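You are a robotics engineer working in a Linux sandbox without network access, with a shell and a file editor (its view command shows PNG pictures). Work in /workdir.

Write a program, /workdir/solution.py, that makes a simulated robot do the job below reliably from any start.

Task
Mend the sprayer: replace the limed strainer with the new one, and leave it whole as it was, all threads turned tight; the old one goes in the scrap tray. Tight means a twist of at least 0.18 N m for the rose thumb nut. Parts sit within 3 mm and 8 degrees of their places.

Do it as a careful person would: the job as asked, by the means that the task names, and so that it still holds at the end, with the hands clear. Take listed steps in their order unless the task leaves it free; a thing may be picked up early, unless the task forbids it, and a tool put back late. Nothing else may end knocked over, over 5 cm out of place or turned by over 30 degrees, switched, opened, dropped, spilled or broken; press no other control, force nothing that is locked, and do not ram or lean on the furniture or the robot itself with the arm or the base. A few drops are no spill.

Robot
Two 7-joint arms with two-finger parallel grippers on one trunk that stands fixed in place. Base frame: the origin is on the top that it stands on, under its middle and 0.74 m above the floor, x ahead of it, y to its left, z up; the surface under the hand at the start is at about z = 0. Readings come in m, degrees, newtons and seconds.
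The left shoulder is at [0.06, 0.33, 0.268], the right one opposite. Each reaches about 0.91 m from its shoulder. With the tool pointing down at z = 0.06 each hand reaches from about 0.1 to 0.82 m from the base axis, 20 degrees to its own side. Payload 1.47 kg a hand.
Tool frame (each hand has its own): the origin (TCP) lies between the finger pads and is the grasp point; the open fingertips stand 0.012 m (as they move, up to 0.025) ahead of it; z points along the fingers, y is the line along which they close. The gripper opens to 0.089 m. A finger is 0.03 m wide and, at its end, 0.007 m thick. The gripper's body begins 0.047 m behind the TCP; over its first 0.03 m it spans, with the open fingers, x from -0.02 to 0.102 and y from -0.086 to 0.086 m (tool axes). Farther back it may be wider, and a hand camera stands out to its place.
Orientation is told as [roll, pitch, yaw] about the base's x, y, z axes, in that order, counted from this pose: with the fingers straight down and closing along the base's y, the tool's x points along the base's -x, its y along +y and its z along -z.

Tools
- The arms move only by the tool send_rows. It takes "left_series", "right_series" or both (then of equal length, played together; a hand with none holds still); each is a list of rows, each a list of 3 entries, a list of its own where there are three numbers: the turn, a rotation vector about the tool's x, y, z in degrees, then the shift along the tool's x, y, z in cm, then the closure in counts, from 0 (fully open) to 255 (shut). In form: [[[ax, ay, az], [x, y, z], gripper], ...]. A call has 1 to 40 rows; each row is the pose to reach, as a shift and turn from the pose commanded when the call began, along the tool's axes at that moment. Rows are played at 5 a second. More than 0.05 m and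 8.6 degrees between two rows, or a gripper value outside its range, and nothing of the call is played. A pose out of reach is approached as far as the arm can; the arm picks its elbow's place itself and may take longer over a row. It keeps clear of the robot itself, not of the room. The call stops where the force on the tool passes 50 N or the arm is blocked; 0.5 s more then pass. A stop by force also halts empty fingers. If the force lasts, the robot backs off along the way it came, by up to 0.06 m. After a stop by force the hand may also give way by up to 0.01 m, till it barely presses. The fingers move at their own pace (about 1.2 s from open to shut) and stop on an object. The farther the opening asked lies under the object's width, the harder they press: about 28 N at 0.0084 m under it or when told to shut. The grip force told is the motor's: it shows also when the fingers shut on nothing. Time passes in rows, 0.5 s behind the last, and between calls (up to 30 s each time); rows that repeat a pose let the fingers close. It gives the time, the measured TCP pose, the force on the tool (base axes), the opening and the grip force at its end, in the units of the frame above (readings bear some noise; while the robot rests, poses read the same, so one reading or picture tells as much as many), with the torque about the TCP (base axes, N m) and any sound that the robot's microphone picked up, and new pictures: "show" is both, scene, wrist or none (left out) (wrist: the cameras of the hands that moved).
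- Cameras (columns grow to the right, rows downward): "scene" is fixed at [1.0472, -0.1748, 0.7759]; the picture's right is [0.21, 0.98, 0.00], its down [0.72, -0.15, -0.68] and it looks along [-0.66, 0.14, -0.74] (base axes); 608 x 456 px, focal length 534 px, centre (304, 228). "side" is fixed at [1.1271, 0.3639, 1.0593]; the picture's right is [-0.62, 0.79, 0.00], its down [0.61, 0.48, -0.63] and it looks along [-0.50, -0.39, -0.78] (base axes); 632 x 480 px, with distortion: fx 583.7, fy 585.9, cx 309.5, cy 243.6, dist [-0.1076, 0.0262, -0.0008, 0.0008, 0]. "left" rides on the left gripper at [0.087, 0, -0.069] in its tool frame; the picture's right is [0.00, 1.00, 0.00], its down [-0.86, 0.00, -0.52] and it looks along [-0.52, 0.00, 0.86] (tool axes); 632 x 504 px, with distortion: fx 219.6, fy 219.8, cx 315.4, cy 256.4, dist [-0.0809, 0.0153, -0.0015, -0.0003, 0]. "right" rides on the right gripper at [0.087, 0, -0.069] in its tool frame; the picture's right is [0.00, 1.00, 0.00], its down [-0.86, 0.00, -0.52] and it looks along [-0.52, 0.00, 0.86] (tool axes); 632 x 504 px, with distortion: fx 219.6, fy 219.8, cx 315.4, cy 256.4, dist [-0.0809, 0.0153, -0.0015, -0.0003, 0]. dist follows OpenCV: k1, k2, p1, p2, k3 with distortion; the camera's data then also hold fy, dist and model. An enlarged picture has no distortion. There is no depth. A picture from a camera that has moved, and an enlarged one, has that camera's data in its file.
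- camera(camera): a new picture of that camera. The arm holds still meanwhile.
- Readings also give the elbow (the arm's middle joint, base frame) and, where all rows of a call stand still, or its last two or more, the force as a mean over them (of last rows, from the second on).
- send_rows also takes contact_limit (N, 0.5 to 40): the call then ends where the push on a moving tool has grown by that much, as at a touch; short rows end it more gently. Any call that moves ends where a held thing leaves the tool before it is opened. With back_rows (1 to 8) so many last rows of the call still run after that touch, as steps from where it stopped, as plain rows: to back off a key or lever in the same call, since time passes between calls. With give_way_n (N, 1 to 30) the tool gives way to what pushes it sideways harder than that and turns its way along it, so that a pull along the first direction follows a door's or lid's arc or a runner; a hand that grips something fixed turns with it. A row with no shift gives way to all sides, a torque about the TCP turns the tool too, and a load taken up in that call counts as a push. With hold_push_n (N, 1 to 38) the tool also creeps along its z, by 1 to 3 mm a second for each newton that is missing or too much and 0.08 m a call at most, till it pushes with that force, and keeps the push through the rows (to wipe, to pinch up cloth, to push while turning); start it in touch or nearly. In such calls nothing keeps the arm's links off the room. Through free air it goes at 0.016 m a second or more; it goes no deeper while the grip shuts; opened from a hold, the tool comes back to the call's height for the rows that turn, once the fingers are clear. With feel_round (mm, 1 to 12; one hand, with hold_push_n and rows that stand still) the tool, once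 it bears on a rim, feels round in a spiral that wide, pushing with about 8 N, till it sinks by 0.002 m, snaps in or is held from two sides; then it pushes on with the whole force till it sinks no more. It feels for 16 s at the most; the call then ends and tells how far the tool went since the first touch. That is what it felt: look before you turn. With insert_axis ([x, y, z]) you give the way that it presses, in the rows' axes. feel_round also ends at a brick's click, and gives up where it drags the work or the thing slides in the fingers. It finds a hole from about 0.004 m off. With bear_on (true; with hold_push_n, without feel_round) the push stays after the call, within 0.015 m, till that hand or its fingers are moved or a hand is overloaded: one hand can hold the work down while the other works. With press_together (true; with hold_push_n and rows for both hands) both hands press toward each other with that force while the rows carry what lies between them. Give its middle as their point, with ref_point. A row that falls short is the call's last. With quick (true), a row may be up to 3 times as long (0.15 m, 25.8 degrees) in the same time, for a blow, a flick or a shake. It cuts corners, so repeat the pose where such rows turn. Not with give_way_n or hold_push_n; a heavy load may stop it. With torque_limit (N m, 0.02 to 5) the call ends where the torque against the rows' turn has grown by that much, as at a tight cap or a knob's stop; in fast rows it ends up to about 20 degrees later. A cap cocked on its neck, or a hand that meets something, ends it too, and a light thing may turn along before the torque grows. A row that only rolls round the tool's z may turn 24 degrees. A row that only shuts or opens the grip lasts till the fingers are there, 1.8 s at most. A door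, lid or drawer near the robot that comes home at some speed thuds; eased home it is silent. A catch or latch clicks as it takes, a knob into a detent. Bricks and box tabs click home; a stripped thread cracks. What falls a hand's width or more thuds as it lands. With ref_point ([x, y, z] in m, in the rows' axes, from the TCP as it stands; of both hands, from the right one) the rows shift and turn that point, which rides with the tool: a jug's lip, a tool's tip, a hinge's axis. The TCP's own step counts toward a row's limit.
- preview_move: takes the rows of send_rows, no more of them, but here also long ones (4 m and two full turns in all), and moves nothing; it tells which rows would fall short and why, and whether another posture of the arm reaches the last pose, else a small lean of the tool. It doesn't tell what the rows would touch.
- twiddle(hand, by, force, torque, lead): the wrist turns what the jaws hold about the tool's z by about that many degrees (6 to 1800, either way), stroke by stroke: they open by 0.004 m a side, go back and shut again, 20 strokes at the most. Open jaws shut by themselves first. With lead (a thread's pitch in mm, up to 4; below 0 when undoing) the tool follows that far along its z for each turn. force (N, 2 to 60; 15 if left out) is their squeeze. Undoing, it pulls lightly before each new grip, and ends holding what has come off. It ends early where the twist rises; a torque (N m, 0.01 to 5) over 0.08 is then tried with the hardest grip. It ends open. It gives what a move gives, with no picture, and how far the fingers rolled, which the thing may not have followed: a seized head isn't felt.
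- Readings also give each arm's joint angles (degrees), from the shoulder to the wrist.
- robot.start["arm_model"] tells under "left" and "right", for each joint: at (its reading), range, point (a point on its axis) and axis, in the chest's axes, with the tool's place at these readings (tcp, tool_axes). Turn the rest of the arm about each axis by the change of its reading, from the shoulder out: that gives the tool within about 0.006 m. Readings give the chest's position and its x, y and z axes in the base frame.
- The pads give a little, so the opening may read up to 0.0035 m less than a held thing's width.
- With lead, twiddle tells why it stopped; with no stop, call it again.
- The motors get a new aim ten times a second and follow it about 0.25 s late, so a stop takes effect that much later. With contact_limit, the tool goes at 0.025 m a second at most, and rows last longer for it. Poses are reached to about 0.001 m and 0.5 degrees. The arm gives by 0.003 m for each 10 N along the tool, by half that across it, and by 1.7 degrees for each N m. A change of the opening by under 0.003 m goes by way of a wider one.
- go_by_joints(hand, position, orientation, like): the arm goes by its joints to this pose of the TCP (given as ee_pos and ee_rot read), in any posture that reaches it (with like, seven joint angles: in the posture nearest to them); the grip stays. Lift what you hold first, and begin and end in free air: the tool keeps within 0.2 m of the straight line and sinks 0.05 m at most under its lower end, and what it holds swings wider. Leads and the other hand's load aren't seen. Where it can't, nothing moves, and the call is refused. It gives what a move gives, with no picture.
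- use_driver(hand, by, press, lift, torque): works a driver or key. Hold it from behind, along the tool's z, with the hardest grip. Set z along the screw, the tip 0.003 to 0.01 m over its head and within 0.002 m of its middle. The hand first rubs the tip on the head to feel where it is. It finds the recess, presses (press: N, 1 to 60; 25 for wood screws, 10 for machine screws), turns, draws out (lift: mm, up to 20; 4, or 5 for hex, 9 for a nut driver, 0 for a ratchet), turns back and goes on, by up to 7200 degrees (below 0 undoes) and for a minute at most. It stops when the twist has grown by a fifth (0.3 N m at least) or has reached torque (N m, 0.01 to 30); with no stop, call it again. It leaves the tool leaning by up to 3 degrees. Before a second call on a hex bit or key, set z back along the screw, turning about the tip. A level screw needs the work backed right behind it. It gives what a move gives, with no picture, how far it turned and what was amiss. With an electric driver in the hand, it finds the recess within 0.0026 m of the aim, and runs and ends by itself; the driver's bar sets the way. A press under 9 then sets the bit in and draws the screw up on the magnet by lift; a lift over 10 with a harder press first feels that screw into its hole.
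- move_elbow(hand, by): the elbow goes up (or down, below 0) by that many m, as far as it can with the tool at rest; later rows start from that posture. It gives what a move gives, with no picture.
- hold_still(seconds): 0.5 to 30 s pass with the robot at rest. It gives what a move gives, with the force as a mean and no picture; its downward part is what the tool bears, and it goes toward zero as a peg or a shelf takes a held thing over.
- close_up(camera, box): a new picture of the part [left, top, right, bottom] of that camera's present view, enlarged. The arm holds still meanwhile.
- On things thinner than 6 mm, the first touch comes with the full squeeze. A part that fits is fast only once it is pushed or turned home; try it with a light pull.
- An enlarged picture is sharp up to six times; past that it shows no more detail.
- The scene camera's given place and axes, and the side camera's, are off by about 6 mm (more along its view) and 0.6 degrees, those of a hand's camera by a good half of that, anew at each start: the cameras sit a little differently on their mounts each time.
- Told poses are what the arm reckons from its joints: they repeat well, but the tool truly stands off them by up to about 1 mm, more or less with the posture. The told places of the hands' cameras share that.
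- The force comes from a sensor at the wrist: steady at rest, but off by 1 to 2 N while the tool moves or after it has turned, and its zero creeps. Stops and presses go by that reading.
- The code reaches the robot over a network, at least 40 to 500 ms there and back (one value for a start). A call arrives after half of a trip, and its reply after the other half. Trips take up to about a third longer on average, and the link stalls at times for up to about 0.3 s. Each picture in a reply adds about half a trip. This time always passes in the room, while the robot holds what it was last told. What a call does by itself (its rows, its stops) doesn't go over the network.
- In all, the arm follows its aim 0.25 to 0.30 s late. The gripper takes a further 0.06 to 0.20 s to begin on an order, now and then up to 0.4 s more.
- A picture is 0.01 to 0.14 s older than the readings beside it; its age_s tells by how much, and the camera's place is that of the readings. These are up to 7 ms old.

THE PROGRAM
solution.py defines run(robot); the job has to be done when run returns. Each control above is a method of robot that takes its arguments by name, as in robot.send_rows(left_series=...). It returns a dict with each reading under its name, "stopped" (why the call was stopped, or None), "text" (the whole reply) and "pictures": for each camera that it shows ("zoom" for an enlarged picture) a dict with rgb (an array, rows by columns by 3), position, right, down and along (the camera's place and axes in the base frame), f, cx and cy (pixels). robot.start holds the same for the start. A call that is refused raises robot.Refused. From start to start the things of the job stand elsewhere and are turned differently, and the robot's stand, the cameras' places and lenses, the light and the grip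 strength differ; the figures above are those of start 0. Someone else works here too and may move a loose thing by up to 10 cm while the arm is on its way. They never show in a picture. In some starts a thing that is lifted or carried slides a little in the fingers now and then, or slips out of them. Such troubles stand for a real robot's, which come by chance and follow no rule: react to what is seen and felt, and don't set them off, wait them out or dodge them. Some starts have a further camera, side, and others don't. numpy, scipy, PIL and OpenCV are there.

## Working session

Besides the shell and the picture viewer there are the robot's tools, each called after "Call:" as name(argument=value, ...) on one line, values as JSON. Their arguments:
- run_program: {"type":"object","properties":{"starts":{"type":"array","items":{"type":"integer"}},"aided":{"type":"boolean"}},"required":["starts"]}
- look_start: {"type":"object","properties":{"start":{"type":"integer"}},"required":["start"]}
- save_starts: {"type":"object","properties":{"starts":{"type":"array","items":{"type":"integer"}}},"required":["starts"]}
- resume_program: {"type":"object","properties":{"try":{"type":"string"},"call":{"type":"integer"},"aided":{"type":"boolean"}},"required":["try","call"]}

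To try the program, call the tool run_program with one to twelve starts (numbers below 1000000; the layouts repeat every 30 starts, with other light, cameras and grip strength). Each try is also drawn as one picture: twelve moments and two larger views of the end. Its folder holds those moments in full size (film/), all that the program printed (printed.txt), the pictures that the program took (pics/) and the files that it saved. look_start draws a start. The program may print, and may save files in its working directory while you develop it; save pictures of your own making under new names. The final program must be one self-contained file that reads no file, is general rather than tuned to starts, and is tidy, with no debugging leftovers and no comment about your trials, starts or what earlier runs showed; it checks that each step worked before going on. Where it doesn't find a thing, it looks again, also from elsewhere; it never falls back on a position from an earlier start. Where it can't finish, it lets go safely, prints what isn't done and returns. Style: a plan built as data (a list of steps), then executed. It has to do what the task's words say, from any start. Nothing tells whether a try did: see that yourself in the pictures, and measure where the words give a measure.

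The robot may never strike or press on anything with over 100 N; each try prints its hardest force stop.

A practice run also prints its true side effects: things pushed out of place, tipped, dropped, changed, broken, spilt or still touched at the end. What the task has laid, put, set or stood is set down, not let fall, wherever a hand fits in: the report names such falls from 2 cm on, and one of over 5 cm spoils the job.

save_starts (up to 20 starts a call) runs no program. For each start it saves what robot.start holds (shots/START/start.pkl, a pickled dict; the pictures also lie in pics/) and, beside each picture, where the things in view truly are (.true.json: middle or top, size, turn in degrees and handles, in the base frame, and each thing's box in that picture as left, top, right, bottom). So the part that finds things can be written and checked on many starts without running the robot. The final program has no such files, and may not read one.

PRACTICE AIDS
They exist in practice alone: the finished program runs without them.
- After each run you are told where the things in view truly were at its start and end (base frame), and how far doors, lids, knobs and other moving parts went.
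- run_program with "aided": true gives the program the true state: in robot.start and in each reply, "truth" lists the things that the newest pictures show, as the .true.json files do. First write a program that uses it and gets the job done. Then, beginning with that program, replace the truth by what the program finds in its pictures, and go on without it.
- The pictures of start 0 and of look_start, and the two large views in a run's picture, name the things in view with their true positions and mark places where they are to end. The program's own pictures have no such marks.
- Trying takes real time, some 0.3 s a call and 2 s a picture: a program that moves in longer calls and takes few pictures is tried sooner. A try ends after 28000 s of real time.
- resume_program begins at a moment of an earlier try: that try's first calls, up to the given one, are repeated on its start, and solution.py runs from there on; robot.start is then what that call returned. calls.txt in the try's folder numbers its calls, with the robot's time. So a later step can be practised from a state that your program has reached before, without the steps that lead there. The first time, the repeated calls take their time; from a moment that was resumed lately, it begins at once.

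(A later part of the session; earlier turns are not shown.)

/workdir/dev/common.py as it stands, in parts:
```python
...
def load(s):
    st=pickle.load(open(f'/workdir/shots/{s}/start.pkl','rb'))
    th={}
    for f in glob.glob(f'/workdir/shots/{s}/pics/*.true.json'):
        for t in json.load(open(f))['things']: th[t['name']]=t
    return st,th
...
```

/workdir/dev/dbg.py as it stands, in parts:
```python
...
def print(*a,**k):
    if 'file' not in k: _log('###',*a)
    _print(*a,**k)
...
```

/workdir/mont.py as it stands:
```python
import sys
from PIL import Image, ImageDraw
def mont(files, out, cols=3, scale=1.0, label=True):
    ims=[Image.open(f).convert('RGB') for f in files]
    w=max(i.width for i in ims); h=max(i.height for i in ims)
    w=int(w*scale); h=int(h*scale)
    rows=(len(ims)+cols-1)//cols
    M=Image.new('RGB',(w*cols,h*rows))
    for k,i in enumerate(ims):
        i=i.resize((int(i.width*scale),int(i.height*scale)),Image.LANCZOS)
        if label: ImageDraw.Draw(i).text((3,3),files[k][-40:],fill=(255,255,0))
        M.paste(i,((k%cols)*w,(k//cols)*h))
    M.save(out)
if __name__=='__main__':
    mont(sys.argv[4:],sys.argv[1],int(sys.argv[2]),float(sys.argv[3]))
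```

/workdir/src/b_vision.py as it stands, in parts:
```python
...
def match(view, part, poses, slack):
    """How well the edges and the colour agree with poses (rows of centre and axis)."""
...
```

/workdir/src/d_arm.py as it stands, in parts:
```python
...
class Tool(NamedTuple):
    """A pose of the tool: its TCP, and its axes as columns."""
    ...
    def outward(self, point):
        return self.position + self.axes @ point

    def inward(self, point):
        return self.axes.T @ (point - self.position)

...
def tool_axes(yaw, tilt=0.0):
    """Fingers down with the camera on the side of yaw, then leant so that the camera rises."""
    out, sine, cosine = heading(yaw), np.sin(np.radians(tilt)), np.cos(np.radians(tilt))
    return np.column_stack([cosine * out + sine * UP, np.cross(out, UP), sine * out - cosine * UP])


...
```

```bash
cd /workdir; sed -e 's/stopped in row \([0-9]*\) (\(right\|left\) hand): the force on the tool changed by as much as was asked.*/STOP\1/' -e 's/ q \[[^]]*\]//' runs/007_start0/log.txt | cut -c1-240 | tail -n +151
```

```text
[105 190.7] fit_tray -> ((0.4625 -0.4632 75.0) 0.44)  0.1s
[105 190.7] tray_has_moved -> True  0.1s
[106 190.7]      TRUTH {'limed strainer': ([0.682, -0.038, 0.056], 0)}
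[107 196.1]   rows r 21  [0.4621, -0.4625, 0.0732] [0.0, 0.0, 161.9] F [-1.4, -3.1, 1.6] Mz -0.08 w 0.0239 24.7
[107 196.1]      TRUTH {'limed strainer': ([0.462, -0.462, 0.055], 0)}
[110 196.1]      TRUTH {'limed strainer': ([0.462, -0.462, 0.056], 0)}
[111 196.1] fit_tray -> ((0.683 -0.0405 -3.0) 0.797)  0.1s
[111 196.1] tray_has_moved -> True  0.3s
[113 202.6]   rows r 21  [0.6836, -0.0406, 0.0735] [-0.1, 0.2, -110.2] F [-1.2, -2.3, 0.9] Mz -0.06 w 0.0239 24.4
[113 202.6]      TRUTH {'limed strainer': ([0.683, -0.041, 0.055], 0)}
[114 202.6] fit_tray -> ((0.676 -0.0357 176.0) 0.7848)  0.1s
[114 202.6] tray_has_moved -> True  0.1s
[115 202.6]      TRUTH {'limed strainer': ([0.683, -0.041, 0.056], 0)}
[116 205.2]   rows r 3  [0.6758, -0.0355, 0.073] [0.0, 0.0, -131.9] F [-1.2, -2.9, 1.4] Mz -0.07 w 0.0239 24.4
[116 205.2]      TRUTH {'limed strainer': ([0.675, -0.036, 0.055], 0)}
[117 205.2] fit_tray -> ((0.6758 -0.036 -4.0) 0.7768)  0.1s
[117 205.2] tray_has_moved -> False  0.2s
[118 207.5]   rows r 6 {'contact_limit': 3} [0.6756, -0.0356, 0.0469] [0.0, 0.0, -131.9] F [0.0, 0.2, 0.0] Mz 0.0 w 0.0239 24.4
[118 207.5]      TRUTH {'limed strainer': ([0.675, -0.036, 0.029], 0)}
[119 210.2]   rows r 11 {'contact_limit': 3} [0.6763, -0.035, 0.0332] [0.0, 0.0, -131.9] F [-0.1, -0.1, 0.4] Mz 0.0 w 0.0239 24.7 STOP10
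[119 210.2]      TRUTH {'limed strainer': ([0.676, -0.035, 0.015], 0)}
[120 211.5]   rows r 1  [0.6755, -0.0349, 0.0332] [0.0, 0.0, -131.9] F [0.1, 0.0, 0.1] Mz 0.01 w 0.042 0.0
[120 211.5]      TRUTH {'limed strainer': ([0.675, -0.035, 0.015], 0)}
[121 212.8]   rows r 3  [0.6759, -0.0356, 0.0826] [0.0, 0.0, -131.9] F [0.3, 0.2, -0.1] Mz 0.0 w 0.042 0.1
[122 212.8] fit_part right limed strainer -> Fit([ 0.675  -0.0351  0.015 ] [0. 0. 1.] e=0.43 c=0.51)  0.1s
[122 212.8] fit_resting right limed strainer -> Fit([ 0.675  -0.0351  0.015 ] [0. 0. 1.] e=0.43 c=0.51)  0.1s
[122 212.8] ### Done: put the limed strainer in the scrap tray.
[124 219.1]   rows r 25  [0.2662, 0.063, 0.0796] [0.0, -0.1, -88.0] F [0.1, 0.6, -0.5] Mz 0.03 w 0.042 0.0
[124 219.1] hover_for new strainer -> (92.2687 0)  0.1s
[125 219.1] fit_part right new strainer -> Fit([0.2642 0.0578 0.011 ] [0. 0. 1.] e=0.47 c=0.28)  0.1s
[125 219.1] fit_resting right new strainer -> Fit([0.2642 0.0578 0.011 ] [0. 0. 1.] e=0.47 c=0.28)  0.1s
[126 220.3]   rows r 1  [0.2643, 0.0586, 0.0797] [0.1, 0.0, -87.9] F [0.4, 0.9, -0.4] Mz 0.02 w 0.042 0.0
[127 223.4]   rows r 12 {'contact_limit': 4} [0.2645, 0.0577, 0.029] [0.0, 0.0, -87.8] F [0.0, -0.2, 0.3] Mz 0.0 w 0.042 0.1
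[128 225.1]   rows r 1  [0.2644, 0.0577, 0.0291] [0.0, 0.0, -87.8] F [-0.2, -0.1, 0.2] Mz 0.01 w 0.0231 24.3
[128 225.1]      TRUTH {'new strainer': ([0.264, 0.057, 0.011], 0)}
[129 226.1]   rows r 2  [0.2641, 0.0578, 0.0593] [-0.1, 0.0, -87.8] F [-0.1, -0.2, -0.2] Mz -0.01 w 0.0231 24.2
[129 226.1]      TRUTH {'new strainer': ([0.264, 0.057, 0.041], 0)}
[130 226.1]      TRUTH {'new strainer': ([0.264, 0.058, 0.041], 0)}
[131 228.6]   rows r 8  [0.3999, -0.0499, 0.1702] [-0.1, -0.1, -110.3] F [-0.3, -0.5, -0.1] Mz 0.0 w 0.0231 24.0
[131 228.6]      TRUTH {'new strainer': ([0.399, -0.05, 0.152], 0)}
[132 228.6] fit_part right new strainer -> Fit([ 0.3994 -0.0489  0.1486] [0.18 0.47 0.86] e=0.25 c=0.61)  0.2s
[132 228.6] inspect_load -> False ([ 0.0001 -0.      0.0181] [ 0.  0. -1.]) 0.3s
[133 228.6] fit_part right new strainer -> Fit([ 0.399  -0.0486  0.1483] [0.17 0.46 0.87] e=0.24 c=0.60)  0.2s
[133 228.6] inspect_load -> False ([ 0.0001 -0.      0.0181] [ 0.  0. -1.]) 0.3s
[135 232.3]   rows r 8  [0.299, -0.1496, 0.0687] [-0.1, 0.0, -98.2] F [-0.2, -0.3, 0.1] Mz -0.01 w 0.0231 24.2
[135 232.3]      TRUTH {'new strainer': ([0.299, -0.15, 0.051], 0)}
[136 234.2]   rows r 6 {'contact_limit': 3} [0.3001, -0.1489, 0.0432] [-0.1, 0.0, -98.2] F [-0.2, -0.1, 0.3] Mz 0.01 w 0.0231 24.7
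[136 234.2]      TRUTH {'new strainer': ([0.299, -0.149, 0.025], 0)}
[137 236.7]   rows r 11 {'contact_limit': 3} [0.2998, -0.1487, 0.0291] [-0.1, 0.0, -98.2] F [0.2, -0.2, 0.0] Mz 0.0 w 0.0231 24.2 STOP10
[137 236.7]      TRUTH {'new strainer': ([0.299, -0.149, 0.011], 0)}
[138 238.0]   rows r 1  [0.2999, -0.1487, 0.0291] [-0.1, 0.0, -98.2] F [0.1, -0.2, 0.0] Mz 0.0 w 0.0416 0.1
[138 238.0]      TRUTH {'new strainer': ([0.3, -0.149, 0.011], 0)}
[139 239.3]   rows r 3  [0.2997, -0.1489, 0.0798] [0.0, 0.0, -98.2] F [0.1, 0.2, 0.0] Mz 0.01 w 0.0416 0.1
[139 239.3] ### Setback while trying to put the new strainer on the stud: the new strainer shifted in the fingers.
[141 240.4]   rows r 1  [0.2997, -0.148, 0.0783] [-0.1, 0.0, -97.7] F [-0.1, -0.1, 0.0] Mz 0.0 w 0.0416 0.0
[141 240.4] hover_for new strainer -> (82.1129 0)  0.0s
[142 240.4] fit_part right new strainer -> Fit([ 0.2993 -0.1488  0.011 ] [0. 0. 1.] e=0.47 c=0.31)  0.1s
[142 240.4] fit_resting right new strainer -> Fit([ 0.2993 -0.1488  0.011 ] [0. 0. 1.] e=0.47 c=0.31)  0.1s
[143 241.6]   rows r 1  [0.2997, -0.148, 0.0785] [-0.1, 0.0, -97.7] F [0.0, 0.0, 0.0] Mz -0.01 w 0.0416 0.0
[144 244.7]   rows r 12 {'contact_limit': 4} [0.2993, -0.149, 0.029] [-0.1, 0.0, -97.7] F [0.2, 0.1, 0.0] Mz 0.01 w 0.0416 0.0
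[145 246.2]   rows r 1  [0.2992, -0.149, 0.0289] [-0.1, 0.0, -97.7] F [0.1, 0.1, 0.1] Mz 0.0 w 0.0231 22.4
[145 246.2]      TRUTH {'new strainer': ([0.299, -0.149, 0.011], 0)}
[146 247.3]   rows r 2  [0.2994, -0.1488, 0.0588] [-0.1, -0.1, -97.7] F [0.3, -0.1, -0.2] Mz 0.0 w 0.0231 22.1
[146 247.3]      TRUTH {'new strainer': ([0.299, -0.149, 0.041], 0)}
[148 249.7]   rows r 8  [0.4, -0.0496, 0.17] [0.0, 0.1, -95.8] F [0.2, 0.2, -0.4] Mz 0.0 w 0.0231 22.0
[148 249.7]      TRUTH {'new strainer': ([0.4, -0.05, 0.152], 0)}
[149 249.7] fit_part right new strainer -> Fit([ 0.3993 -0.0473  0.1493] [0.05 0.53 0.85] e=0.24 c=0.54)  0.2s
[149 249.7] inspect_load -> True ([ 0.001  -0.0007  0.0179] [ 0. -0. -1.]) 0.3s
[150 251.1]   rows r 1  [0.4, -0.0505, 0.163] [0.0, 0.1, -95.3] F [0.2, 0.1, -0.1] Mz 0.01 w 0.0231 21.9
[150 251.1]      TRUTH {'new strainer': ([0.4, -0.051, 0.145], 0)}
[151 256.6]   rows r 24 {'contact_limit': 4} [0.4009, -0.0503, 0.1102] [0.0, 0.1, -95.3] F [-0.1, 0.0, 0.4] Mz 0.0 w 0.0231 22.2 STOP24
[151 256.6]      TRUTH {'new strainer': ([0.401, -0.05, 0.092], 0)}
[152 256.6]      TRUTH {'new strainer': ([0.4, -0.05, 0.092], 0)}
[152 256.6] slide_on -> True  0.1s
[153 258.2]   rows r 1  [0.4007, -0.0504, 0.1101] [0.0, 0.1, -95.3] F [-0.3, -0.1, 0.0] Mz 0.0 w 0.0416 0.0
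[154 259.6]   rows r 3  [0.4001, -0.0507, 0.1683] [0.0, 0.1, -95.3] F [-0.3, -0.1, -0.1] Mz -0.01 w 0.0416 0.1
[155 259.6] fit_part right new strainer -> Fit([ 0.4    -0.0501  0.092 ] [0. 0. 1.] e=0.41 c=0.38)  0.1s
[155 259.6] is_on_stud new strainer -> True [ 0.3996 -0.0493  0.    ] 0.1s
[155 259.6] ### Done: put the new strainer on the stud.
[157 262.1]   rows r 6  [0.3995, -0.2095, 0.0797] [0.0, 0.2, -130.6] F [-0.4, -0.5, 0.3] Mz -0.02 w 0.0756 0.1
[157 262.1] hover_for rose -> (49.4704 0)  0.0s
[158 262.1] fit_part right rose -> Fit([ 0.399  -0.2101  0.0165] [0. 0. 1.] e=0.52 c=0.49)  0.1s
[158 262.1] fit_resting right rose -> Fit([ 0.399  -0.2101  0.0165] [0. 0. 1.] e=0.52 c=0.49)  0.1s
[159 263.3]   rows r 1  [0.3991, -0.2108, 0.0806] [0.1, 0.1, -130.5] F [-0.4, -0.6, 0.3] Mz -0.02 w 0.0756 0.1
[160 266.4]   rows r 12 {'contact_limit': 4} [0.3988, -0.2102, 0.0304] [0.0, 0.1, -130.5] F [0.0, 0.0, -0.1] Mz 0.0 w 0.0756 0.0
[161 267.8]   rows r 1  [0.3991, -0.2102, 0.0307] [0.0, 0.2, -130.6] F [0.2, -0.2, 0.6] Mz -0.01 w 0.058 23.9
[161 267.8]      TRUTH {'spray rose': ([0.399, -0.21, 0.017], 0)}
[162 268.9]   rows r 2  [0.3989, -0.2102, 0.0605] [0.1, 0.1, -130.5] F [-0.3, -0.3, -0.8] Mz -0.01 w 0.058 24.4
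[162 268.9]      TRUTH {'spray rose': ([0.399, -0.21, 0.047], 0)}
[164 271.7]   rows r 9  [0.3998, -0.0483, 0.1708] [0.1, 0.2, -110.4] F [0.2, 0.5, -1.1] Mz 0.0 w 0.058 24.7
[164 271.7]      TRUTH {'spray rose': ([0.4, -0.048, 0.157], 0)}
[165 271.7] fit_part right rose -> Fit([ 0.3992 -0.0485  0.1567] [0.   0.01 1.  ] e=0.44 c=0.79)  0.2s
[165 271.7] inspect_load -> True ([-0.0003 -0.0005  0.0142] [ 0.0035 -0.     -1.    ]) 0.2s
[166 272.9]   rows r 1  [0.4, -0.0492, 0.1641] [0.1, 0.3, -110.4] F [0.2, 0.3, -0.7] Mz 0.01 w 0.058 24.8
[166 272.9]      TRUTH {'spray rose': ([0.4, -0.049, 0.15], 0)}
[167 277.6]   rows r 26 {'contact_limit': 4} [0.4001, -0.0499, 0.1202] [0.1, 0.2, -110.4] F [0.0, 0.0, -0.9] Mz 0.0 w 0.058 23.9 STOP20
[167 277.6]      TRUTH {'spray rose': ([0.4, -0.049, 0.106], 0)}
[168 295.6]   rows r 2 {'hold_push_n': 8, 'feel_round': 3} [0.3995, -0.0505, 0.1055] [0.0, 1.5, -112.2] F [0.2, -3.1, 7.6] Mz -0.02 w 0.058 24.6 the right tool went since the first touch: [-0.0008, -0.0006, -0.0002]
[168 295.6]      TRUTH {'spray rose': ([0.4, -0.05, 0.092], 0)}
[169 296.9]   rows r 2 {'contact_limit': 4} [0.3991, -0.0509, 0.1055] [0.1, 1.5, -112.3] F [1.7, -1.6, 0.6] Mz 0.0 w 0.058 24.5 STOP2
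[169 296.9]      TRUTH {'spray rose': ([0.399, -0.05, 0.092], 0)}
[170 296.9] slide_on -> True  0.1s
[171 298.5]   rows r 1  [0.3973, -0.0503, 0.105] [0.1, 1.5, -112.3] F [0.0, -0.1, 0.1] Mz -0.01 w 0.0752 0.0
[172 300.0]   rows r 4  [0.3975, -0.0507, 0.1685] [0.1, 1.5, -112.3] F [-0.1, 0.0, -0.1] Mz -0.01 w 0.0752 0.0
[173 300.0] fit_part right rose -> Fit([ 0.3989 -0.0496  0.0915] [0. 0. 1.] e=0.48 c=0.54)  0.1s
[173 300.0] fit_part right stud -> Fit([ 0.3997 -0.0495  0.1155] [0. 0. 1.] e=0.45 c=0.54)  0.0s
[173 300.0] is_on_stud rose -> True [ 0.3997 -0.0494  0.    ] 0.2s
[173 300.0] ### Done: put the rose back.
[175 302.4]   rows r 6  [0.2791, -0.0503, 0.0787] [-0.5, -0.5, -98.0] F [0.5, 0.4, 0.1] Mz 0.0 w 0.0433 0.0
[175 302.4] hover_for thumb nut -> (81.7754 0)  0.0s
[176 302.4] fit_part right thumb nut -> Fit([ 0.2808 -0.0495  0.011 ] [0. 0. 1.] e=0.50 c=0.37)  0.1s
[176 302.4] fit_resting right thumb nut -> Fit([ 0.2808 -0.0495  0.011 ] [0. 0. 1.] e=0.50 c=0.37)  0.1s
[177 303.7]   rows r 1  [0.2795, -0.0495, 0.0786] [0.2, 0.1, -98.0] F [0.1, 0.2, -0.1] Mz 0.0 w 0.0433 0.0
[178 306.8]   rows r 12 {'contact_limit': 4} [0.28, -0.05, 0.0287] [0.1, 0.1, -98.1] F [0.3, 0.2, -0.2] Mz 0.0 w 0.0433 0.0
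[179 308.2]   rows r 1  [0.2801, -0.05, 0.0286] [0.1, 0.1, -98.1] F [0.2, 0.0, -0.1] Mz 0.0 w 0.0252 25.8
[179 308.2]      TRUTH {'rose thumb nut': ([0.28, -0.05, 0.008], 0)}
[180 309.3]   rows r 2  [0.2795, -0.0499, 0.0581] [0.1, 0.1, -98.0] F [0.2, 0.0, -0.6] Mz 0.0 w 0.0252 25.0
[180 309.3]      TRUTH {'rose thumb nut': ([0.279, -0.05, 0.038], 0)}
[181 309.3]      TRUTH {'rose thumb nut': ([0.28, -0.05, 0.038], 0)}
[182 311.6]   rows r 7  [0.3991, -0.0504, 0.1695] [0.0, 0.2, -110.4] F [-0.3, -0.2, -0.5] Mz -0.01 w 0.0252 26.0
[182 311.6]      TRUTH {'rose thumb nut': ([0.399, -0.05, 0.149], 0)}
[183 311.6] fit_part right thumb nut -> Fit([ 0.3993 -0.0493  0.1519] [0.   0.01 1.  ] e=0.46 c=0.36)  0.2s
[183 311.6] inspect_load -> True ([ 0.001  -0.0003  0.0176] [ 0.0017  0.     -1.    ]) 0.2s
[184 312.9]   rows r 1  [0.3996, -0.0512, 0.1617] [0.1, 0.2, -110.3] F [-0.2, 0.1, -0.3] Mz -0.01 w 0.0252 25.9
[184 312.9]      TRUTH {'rose thumb nut': ([0.399, -0.051, 0.141], 0)}
[185 315.6]   rows r 10 {'contact_limit': 4} [0.4, -0.0504, 0.143] [0.1, 0.3, -110.3] F [0.3, 0.0, 0.5] Mz 0.0 w 0.0252 25.5 STOP10
[185 315.6]      TRUTH {'rose thumb nut': ([0.4, -0.05, 0.122], 0)}
[186 315.6] slide_on -> True  0.1s
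[187 317.2]   rows r 1  [0.3991, -0.0501, 0.1429] [0.1, 0.3, -110.3] F [0.0, 0.0, 0.0] Mz -0.01 w 0.0433 0.0
[188 318.6]   rows r 2  [0.399, -0.0506, 0.1685] [-0.2, -0.1, -110.3] F [0.3, 0.0, 0.2] Mz 0.01 w 0.0433 0.0
[189 318.6] fit_part right thumb nut -> Fit([ 0.3999 -0.0491  0.1255] [0. 0. 1.] e=0.55 c=0.40)  0.1s
[189 318.6] is_on_stud thumb nut -> True [ 0.3997 -0.0494  0.    ] 0.1s
[189 318.6] ### Done: put the thumb nut back.
[191 319.9]   rows r 1  [0.3998, -0.0492, 0.165] [-0.2, -0.1, -110.3] F [0.0, -0.2, 0.0] Mz 0.0 w 0.0433 0.1
[192 319.9] fit_part right thumb nut -> Fit([ 0.3996 -0.0494  0.1249] [0. 0. 1.] e=0.53 c=0.39)  0.1s
[192 319.9] nut_height -> 0.1139  0.1s
[193 322.2]   rows r 6 {'contact_limit': 4} [0.3998, -0.0491, 0.1417] [-0.2, -0.2, -110.3] F [0.2, 0.0, 0.1] Mz 0.0 w 0.0433 0.0
[194 324.4]   rows r 6  [0.3996, -0.049, 0.1417] [-0.2, -0.1, -5.2] F [1.0, 2.5, -1.6] Mz 0.06 w 0.0363 0.1
[195 328.1]   rows r 13 {'torque_limit': 0.1} [0.4002, -0.0505, 0.1409] [-0.2, 0.2, 84.2] F [1.0, -4.8, 1.3] Mz -0.03 w 0.0252 10.6
[195 328.1]      TRUTH {'rose thumb nut': ([0.4, -0.05, 0.121], 0)}
[196 331.8]   rows r 13  [0.3997, -0.0489, 0.1401] [-0.2, 0.0, -5.5] F [0.0, -0.1, 0.1] Mz 0.01 w 0.0353 0.1
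[197 335.5]   rows r 13 {'torque_limit': 0.1} [0.4003, -0.0504, 0.1391] [0.0, 0.1, 84.2] F [0.5, -4.2, 1.2] Mz -0.02 w 0.0252 10.6
[198 339.2]   rows r 13  [0.3995, -0.0495, 0.1394] [-0.2, 0.0, -5.2] F [0.1, 0.0, -0.3] Mz 0.0 w 0.0363 0.0
[199 343.1]   rows r 13 {'torque_limit': 0.1} [0.4001, -0.0506, 0.1391] [-0.1, 0.1, 84.0] F [0.3, -4.1, 1.3] Mz -0.01 w 0.0252 11.7
[199 343.1]      TRUTH {'rose thumb nut': ([0.4, -0.05, 0.12], 0)}
[200 346.7]   rows r 13  [0.3996, -0.0491, 0.1387] [0.0, 0.0, -5.3] F [0.0, 0.1, 0.0] Mz 0.0 w 0.0363 0.1
[201 350.4]   rows r 13 {'torque_limit': 0.1} [0.4001, -0.0497, 0.1379] [-0.2, 0.1, 84.0] F [2.6, -2.9, 1.2] Mz -0.03 w 0.0248 10.4
[201 350.4]      TRUTH {'rose thumb nut': ([0.4, -0.05, 0.119], 0)}
[202 354.2]   rows r 13  [0.3998, -0.0488, 0.1378] [-0.2, -0.1, -5.3] F [0.1, 0.4, 0.1] Mz 0.01 w 0.0359 0.1
[203 357.9]   rows r 13 {'torque_limit': 0.1} [0.4002, -0.0506, 0.1367] [0.1, 0.1, 84.2] F [0.9, -5.0, 1.2] Mz -0.03 w 0.0248 11.0
[203 357.9]      TRUTH {'rose thumb nut': ([0.4, -0.05, 0.118], 0)}
[204 361.7]   rows r 13  [0.3997, -0.0492, 0.137] [-0.2, -0.1, -5.3] F [0.1, -0.1, 0.0] Mz 0.01 w 0.0359 0.0
[205 365.3]   rows r 13 {'torque_limit': 0.1} [0.4, -0.0508, 0.1363] [-0.2, 0.2, 84.0] F [-0.2, -4.7, 1.5] Mz -0.05 w 0.0248 10.9
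[206 368.8]   rows r 13  [0.3997, -0.0492, 0.1361] [-0.2, -0.1, -5.3] F [-0.1, -0.1, 0.1] Mz 0.0 w 0.0359 0.1
[207 372.5]   rows r 13 {'torque_limit': 0.1} [0.4001, -0.0505, 0.1352] [0.1, 0.0, 84.3] F [0.5, -4.7, 1.2] Mz -0.06 w 0.0248 11.3
[207 372.5]      TRUTH {'rose thumb nut': ([0.4, -0.05, 0.117], 0)}
[208 376.2]   rows r 13  [0.3995, -0.0494, 0.1358] [-0.2, -0.1, -5.2] F [0.1, -0.7, -0.2] Mz 0.0 w 0.0359 0.1
[209 380.2]   rows r 13 {'torque_limit': 0.1} [0.4002, -0.0505, 0.1348] [0.1, 0.1, 84.0] F [0.5, -4.5, 1.6] Mz 0.01 w 0.0248 10.8
[209 380.2]      TRUTH {'rose thumb nut': ([0.4, -0.05, 0.116], 0)}
[210 383.8]   rows r 13  [0.3993, -0.0489, 0.1347] [0.0, 0.0, -5.2] F [0.0, 0.1, -0.1] Mz -0.01 w 0.0359 0.0
[211 385.4]   rows r 13 {'torque_limit': 0.1} [0.3983, -0.0498, 0.1341] [-0.2, 0.1, -14.2] F [-2.9, -1.2, 0.8] Mz -0.11 w 0.0248 11.2 stopped in row 3 (right hand): the torque grew by the amount asked; the commanded pose is now the measured
[212 386.7]   rows r 2  [0.3995, -0.0495, 0.1343] [-0.2, 0.0, -5.1] F [0.0, 0.1, -0.1] Mz 0.0 w 0.0359 0.0
[213 387.6]   rows r 1  [0.4007, -0.0498, 0.1343] [-0.2, 0.0, -5.2] F [0.1, 0.0, -0.1] Mz 0.0 w 0.0359 0.1
[214 389.3]   rows r 2  [0.401, -0.0501, 0.1343] [-0.3, 0.1, -11.1] F [-0.6, -3.1, 1.3] Mz 0.14 w 0.0252 28.3
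[215 390.2]   rows r 1  [0.4014, -0.0503, 0.1341] [-0.2, 0.2, -14.1] F [-0.3, -3.1, 1.1] Mz 0.09 w 0.0252 28.0
[216 391.1]   rows r 1  [0.4009, -0.0502, 0.1341] [-0.1, 0.2, -16.9] F [-0.9, -3.2, 1.6] Mz 0.11 w 0.0248 28.0
[217 392.0]   rows r 1  [0.4011, -0.0503, 0.134] [-0.2, 0.2, -19.6] F [-0.7, -3.5, 1.1] Mz 0.15 w 0.0248 28.3
[218 392.9]   rows r 1  [0.401, -0.0504, 0.134] [-0.1, 0.0, -22.9] F [-1.0, -4.0, 1.7] Mz 0.18 w 0.0248 27.6
[219 393.8]   rows r 1  [0.4011, -0.0504, 0.134] [-0.2, 0.0, -25.7] F [-1.3, -4.6, 1.7] Mz 0.19 w 0.0248 28.1
[220 394.7]   rows r 1  [0.4011, -0.0505, 0.134] [-0.2, -0.1, -28.7] F [-0.3, -3.9, 1.1] Mz 0.2 w 0.0244 28.0
[221 395.6]   rows r 1  [0.4011, -0.0505, 0.134] [-0.3, -0.1, -31.5] F [-1.4, -4.4, 1.8] Mz 0.22 w 0.0248 28.1
[222 396.4]   rows r 1  [0.401, -0.0505, 0.1339] [-0.2, 0.0, -34.5] F [-0.8, -4.5, 1.3] Mz 0.3 w 0.0248 28.2
[223 397.7]   rows r 1  [0.4011, -0.0494, 0.134] [-0.2, 0.0, -35.1] F [-0.4, -0.7, 0.5] Mz -0.02 w 0.0428 0.1
[224 398.8]   rows r 2  [0.4013, -0.0491, 0.1647] [0.0, -0.2, -35.1] F [-0.6, -0.9, 0.5] Mz -0.02 w 0.0428 0.0
[225 398.8] fit_part right thumb nut -> Fit([ 0.3997 -0.0494  0.1188] [0. 0. 1.] e=0.45 c=0.92)  0.1s
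[225 398.8] nut_height -> 0.1078  0.1s
[225 398.8] ### The thumb nut is down on the rose, turned to 0.30 N m.
[225 398.8] ### Done: turn the thumb nut tight.
[227 400.9]   rows r 5  [0.4008, -0.0496, 0.3301] [0.1, -0.1, -35.1] F [-0.5, -0.6, 0.1] Mz -0.02 w 0.0428 0.1
[227 400.9] ### Done: take the hand clear.
[227 400.9] ### cpu 11
```

```bash
cd /workdir; ls runs/007_start0/pics | grep png | tr '\n' ' '; grep -n "close_up\|camera" runs/007_start0/calls.txt | cut -c1-100 | head -50
```

```text
000_left.png 000_right.png 000_scene.png 000_side.png 001_zoom.png 002_zoom.png 008_zoom.png 009_right.png 013_zoom.png 016_zoom.png 017_right.png 021_zoom.png 024_zoom.png 093_zoom.png 101_zoom.png 104_zoom.png 111_zoom.png 119_zoom.png 122_zoom.png 128_zoom.png 131_right.png 135_right.png 136_right.png 137_scene.png 138_side.png 141_right.png 144_right.png 150_zoom.png 154_zoom.png 161_zoom.png 162_zoom.png 172_zoom.png 180_zoom.png 183_zoom.png 187_zoom.png 190_zoom.png 197_zoom.png 204_zoom.png 207_zoom.png 210_zoom.png 218_zoom.png 221_zoom.png 224_zoom.png 227_zoom.png 264_zoom.png 1:1 0.3 s close_up
2:2 3.4 s close_up
7:7 8.8 s close_up
8:8 9.2 s camera
11:11 12.6 s close_up
14:14 16.3 s close_up
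15:15 16.7 s camera
18:18 20.1 s close_up
21:21 22.1 s close_up
72:72 142.1 s close_up
79:79 152.0 s close_up
82:82 154.2 s close_up
87:87 163.9 s close_up
94:94 174.0 s close_up
97:97 177.0 s close_up
102:102 186.4 s close_up
105:105 190.8 s camera
108:108 196.3 s camera
109:109 196.6 s camera
110:110 196.8 s camera
111:111 197.0 s camera
114:114 202.8 s camera
117:117 205.4 s camera
122:122 212.9 s close_up
125:125 219.2 s close_up
132:132 228.7 s close_up
133:133 229.2 s close_up
142:142 240.5 s close_up
149:149 249.9 s close_up
152:152 256.8 s close_up
155:155 259.8 s close_up
158:158 262.2 s close_up
165:165 271.8 s close_up
170:170 297.0 s close_up
173:173 300.1 s close_up
176:176 302.6 s close_up
183:183 311.7 s close_up
186:186 315.8 s close_up
189:189 318.7 s close_up
192:192 320.1 s close_up
225:225 398.9 s close_up
```

```bash
cd /workdir; P=runs/007_start0/pics; python3 mont.py pics/m.png 4 0.6 $P/131_right.png $P/154_zoom.png $P/161_zoom.png $P/180_zoom.png $P/183_zoom.png $P/128_zoom.png $P/197_zoom.png $P/218_zoom.png; cat $P/161_zoom.json
```

```text
{"position": [0.4291, 0.0324, 0.2401], "right": [0.9374, -0.3484, -0.0002], "down": [-0.2976, -0.8012, 0.5192], "along": [-0.1811, -0.4867, -0.8547], "f": 930.8, "cx": 288.6, "cy": -25.7, "age_s": 0.099}
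```

View /workdir/pics/m.png

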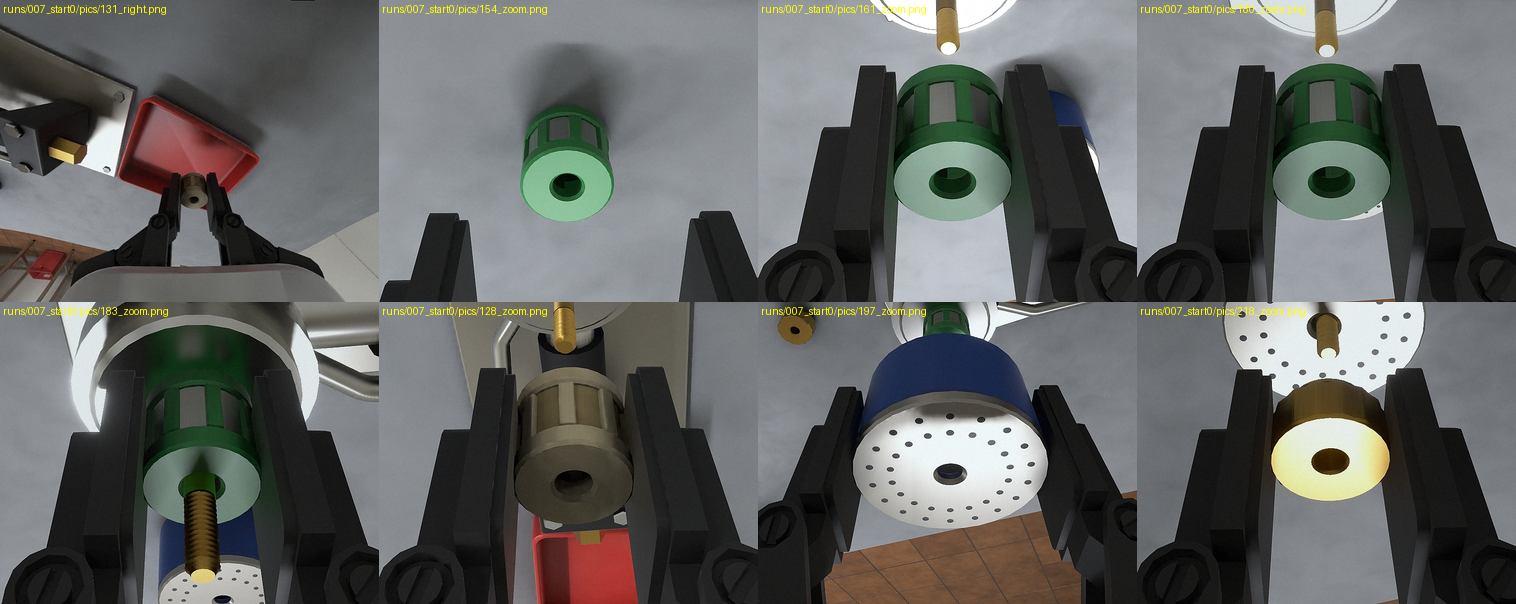

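```bash
cd /workdir; cat > dev/t_cam.py <<'E'
import json,re,glob,sys,numpy as np
sys.path.insert(0,'.')
exec(open('src/a_head.py').read()+open('src/b_vision.py').read()+open('src/c_bench.py').read()+open('src/d_arm.py').read())
np.set_printoptions(precision=4,suppress=True)
run='runs/007_start0'
pics=sorted(glob.glob(run+'/pics/*.png'))[4:]
calls=[int(l.split()[0]) for l in open(run+'/calls.txt') if 'close_up' in l or 'camera' in l]
poses={}
for l in open(run+'/log.txt'):
    m=re.match(r'\[(\d+) .*rows r \d+ (?:\{.*\})? (\[.*?\]) (\[.*?\])',l)
    if m: poses[int(m[1])]=(eval(m[2]),eval(m[3]))
for p,c in zip(pics,calls):
    ks=[k for k in poses if k<c]
    if not ks or 'scene' in p or 'side' in p: continue
    pos,rot=poses[max(ks)]
    t=Tool(np.array(pos),Rotation.from_euler('xyz',rot,degrees=True).as_matrix()@tool_axes(180.))
    j=json.load(open(p[:-4]+'.json'))
    print(c,p[-12:],rot,t.inward(np.array(j['position'])),t.axes.T@j['right'],t.axes.T@j['along'], np.array(j['position'])-t.outward([0.087,0,-0.069]))
E
python3 dev/t_cam.py
```

```text
7 008_zoom.png [-0.4, -0.1, -5.4] [ 0.0874  0.0003 -0.0706] [-0.0014  1.     -0.002 ] [-0.5169  0.001   0.8561] [-0.0004  0.0003  0.0016]
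8 09_right.png [-0.4, -0.1, -5.4] [ 0.0874 -0.0001 -0.0707] [-0.0014  1.     -0.0031] [-0.5166  0.0019  0.8562] [-0.0004 -0.0001  0.0017]
11 013_zoom.png [-0.1, 0.3, -95.2] [ 0.0873 -0.0008 -0.07  ] [0.0004 1.     0.001 ] [-0.5167 -0.0006  0.8562] [-0.0008  0.0003  0.001 ]
14 016_zoom.png [-0.2, 0.2, 174.6] [ 0.0863 -0.0007 -0.0702] [-0.0002  1.      0.0001] [-0.5174 -0.0002  0.8558] [-0.0007  0.0008  0.0012]
15 17_right.png [-0.2, 0.2, 174.6] [ 0.0864 -0.001  -0.0701] [ 0.0009  1.     -0.0001] [-0.5173  0.0006  0.8559] [-0.0006  0.001   0.0011]
18 021_zoom.png [0.1, 0.2, 84.7] [ 0.0861  0.0007 -0.0702] [ 0.0004  1.     -0.0007] [-0.5175  0.0007  0.8557] [-0.0006  0.001   0.0012]
21 024_zoom.png [0.1, 0.1, 84.6] [ 0.0861  0.0006 -0.07  ] [-0.0019  1.     -0.0011] [-0.5168 -0.0001  0.856 ] [-0.0005  0.001   0.001 ]
72 093_zoom.png [0.1, -0.2, -5.4] [ 0.0871  0.0007 -0.0701] [-0.0008  0.9999  0.001 ] [-0.5177 -0.0014  0.8555] [-0.      0.0007  0.0011]
79 101_zoom.png [0.1, -0.5, 7.1] [ 0.0871  0.0005 -0.0706] [-0.0027  1.      0.0012] [-0.5171 -0.0024  0.8559] [-0.0002  0.0004  0.0016]
82 104_zoom.png [-0.1, 0.0, -5.5] [ 0.0875  0.0011 -0.0706] [-0.0021  1.      0.0007] [-0.5172 -0.0016  0.8559] [-0.0004  0.0011  0.0016]
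87 111_zoom.png [-0.1, 0.0, -5.5] [ 0.0874  0.0008 -0.0702] [-0.0014  1.      0.0007] [-0.5173 -0.0013  0.8558] [-0.0003  0.0008  0.0012]
94 119_zoom.png [0.0, 0.0, -25.3] [ 0.0872  0.0006 -0.07  ] [-0.0013  1.0001  0.0014] [-0.5172 -0.0018  0.8559] [0.0001 0.0006 0.001 ]
97 122_zoom.png [0.0, 0.0, -5.7] [ 0.0871  0.0001 -0.0703] [-0.0016  1.     -0.0002] [-0.5175 -0.0007  0.8557] [-0.0001  0.0002  0.0013]
102 128_zoom.png [0.1, 0.0, -5.2] [ 0.0872  0.0006 -0.0701] [-0.0028  1.      0.0005] [-0.5173 -0.0019  0.8558] [-0.0001  0.0006  0.0011]
105 31_right.png [0.3, 0.0, -64.8] [ 0.0875 -0.0005 -0.0702] [-0.0014  1.      0.    ] [-0.5172 -0.0007  0.8559] [-0.0006  0.0002  0.0012]
108 35_right.png [0.0, 0.0, 161.9] [ 0.0858 -0.0007 -0.07  ] [-0.0016  1.0001 -0.0001] [-0.5177 -0.0007  0.8555] [-0.0009  0.001   0.001 ]
109 36_right.png [0.0, 0.0, 161.9] [ 0.0858 -0.0007 -0.0702] [-0.0014  1.      0.    ] [-0.5178 -0.0007  0.8555] [-0.0009  0.001   0.0012]
114 41_right.png [-0.1, 0.2, -110.2] [ 0.0873 -0.0008 -0.0702] [-0.0014  1.     -0.0011] [-0.5177  0.0001  0.8555] [-0.0007  0.0005  0.0012]
117 44_right.png [0.0, 0.0, -131.9] [ 0.0867 -0.0009 -0.0701] [-0.0015  1.      0.0002] [-0.5177 -0.0008  0.8556] [-0.0009  0.0003  0.0011]
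122 150_zoom.png [0.0, 0.0, -131.9] [ 0.087  -0.0008 -0.0704] [-0.0014  1.     -0.0002] [-0.5176 -0.0005  0.8557] [-0.0006  0.0005  0.0014]
125 154_zoom.png [0.0, -0.1, -88.0] [ 0.0871 -0.0007 -0.0703] [-0.001   1.0001  0.0002] [-0.5162 -0.0008  0.8565] [-0.0007  0.      0.0013]
132 161_zoom.png [-0.1, -0.1, -110.3] [ 0.0872 -0.0013 -0.0701] [-0.0015  1.     -0.0015] [-0.5178  0.0005  0.8556] [-0.0011  0.0006  0.0011]
133 162_zoom.png [-0.1, -0.1, -110.3] [ 0.0874 -0.0018 -0.0698] [-0.0006  1.     -0.0015] [-0.5178  0.001   0.8556] [-0.0015  0.001   0.0009]
142 172_zoom.png [-0.1, 0.0, -97.7] [ 0.0873 -0.0005 -0.0701] [-0.0019  1.     -0.0002] [-0.5178 -0.0009  0.8556] [-0.0005  0.0004  0.0011]
149 180_zoom.png [0.0, 0.1, -95.8] [ 0.0872 -0.0007 -0.0699] [-0.0018  1.     -0.0003] [-0.5169 -0.0006  0.856 ] [-0.0007  0.0003  0.0009]
152 183_zoom.png [0.0, 0.1, -95.3] [ 0.0872 -0.0007 -0.07  ] [-0.0015  1.     -0.0004] [-0.517  -0.0004  0.856 ] [-0.0007  0.0003  0.001 ]
155 187_zoom.png [0.0, 0.1, -95.3] [ 0.0871 -0.0005 -0.0703] [-0.0018  0.9999 -0.0003] [-0.5172 -0.0007  0.8559] [-0.0005  0.0002  0.0013]
158 190_zoom.png [0.0, 0.2, -130.6] [ 0.0865 -0.001  -0.0705] [-0.0018  1.0001 -0.0007] [-0.5183 -0.0003  0.8551] [-0.0011  0.0002  0.0015]
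165 197_zoom.png [0.1, 0.2, -110.4] [ 0.0864 -0.0006 -0.071 ] [-0.0018  1.0001 -0.0002] [-0.5161 -0.0009  0.8565] [-0.0008 -0.0004  0.002 ]
170 204_zoom.png [0.1, 1.5, -112.3] [ 0.0871 -0.0009 -0.0703] [-0.0021  1.      0.0002] [-0.518  -0.0013  0.8553] [-0.0008  0.0004  0.0013]
173 207_zoom.png [0.1, 1.5, -112.3] [ 0.0872 -0.0007 -0.0699] [-0.0019  1.     -0.0003] [-0.5175 -0.0007  0.8556] [-0.0006  0.0005  0.0009]
176 210_zoom.png [-0.5, -0.5, -98.0] [ 0.0869 -0.0003 -0.0705] [-0.0026  1.     -0.0013] [-0.5158 -0.0003  0.8567] [-0.0003 -0.0001  0.0015]
183 218_zoom.png [0.0, 0.2, -110.4] [ 0.0877 -0.0006 -0.0701] [-0.0004  0.9999 -0.0022] [-0.5168  0.0017  0.8561] [-0.0003  0.0009  0.0011]
186 221_zoom.png [0.1, 0.3, -110.3] [ 0.0873 -0.0009 -0.07  ] [-0.002   1.      0.0002] [-0.5182 -0.0012  0.8552] [-0.0007  0.0006  0.001 ]
189 224_zoom.png [-0.2, -0.1, -110.3] [ 0.0874 -0.0005 -0.07  ] [-0.0022  1.      0.    ] [-0.5177 -0.0011  0.8556] [-0.0004  0.0006  0.001 ]
192 227_zoom.png [-0.2, -0.1, -110.3] [ 0.0872 -0.001  -0.0701] [-0.002   1.     -0.0001] [-0.5177 -0.0009  0.8556] [-0.0009  0.0006  0.0012]
225 264_zoom.png [0.0, -0.2, -35.1] [ 0.0876 -0.     -0.0703] [-0.0015  1.      0.    ] [-0.516  -0.0009  0.8566] [-0.0005  0.0003  0.0013]
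```

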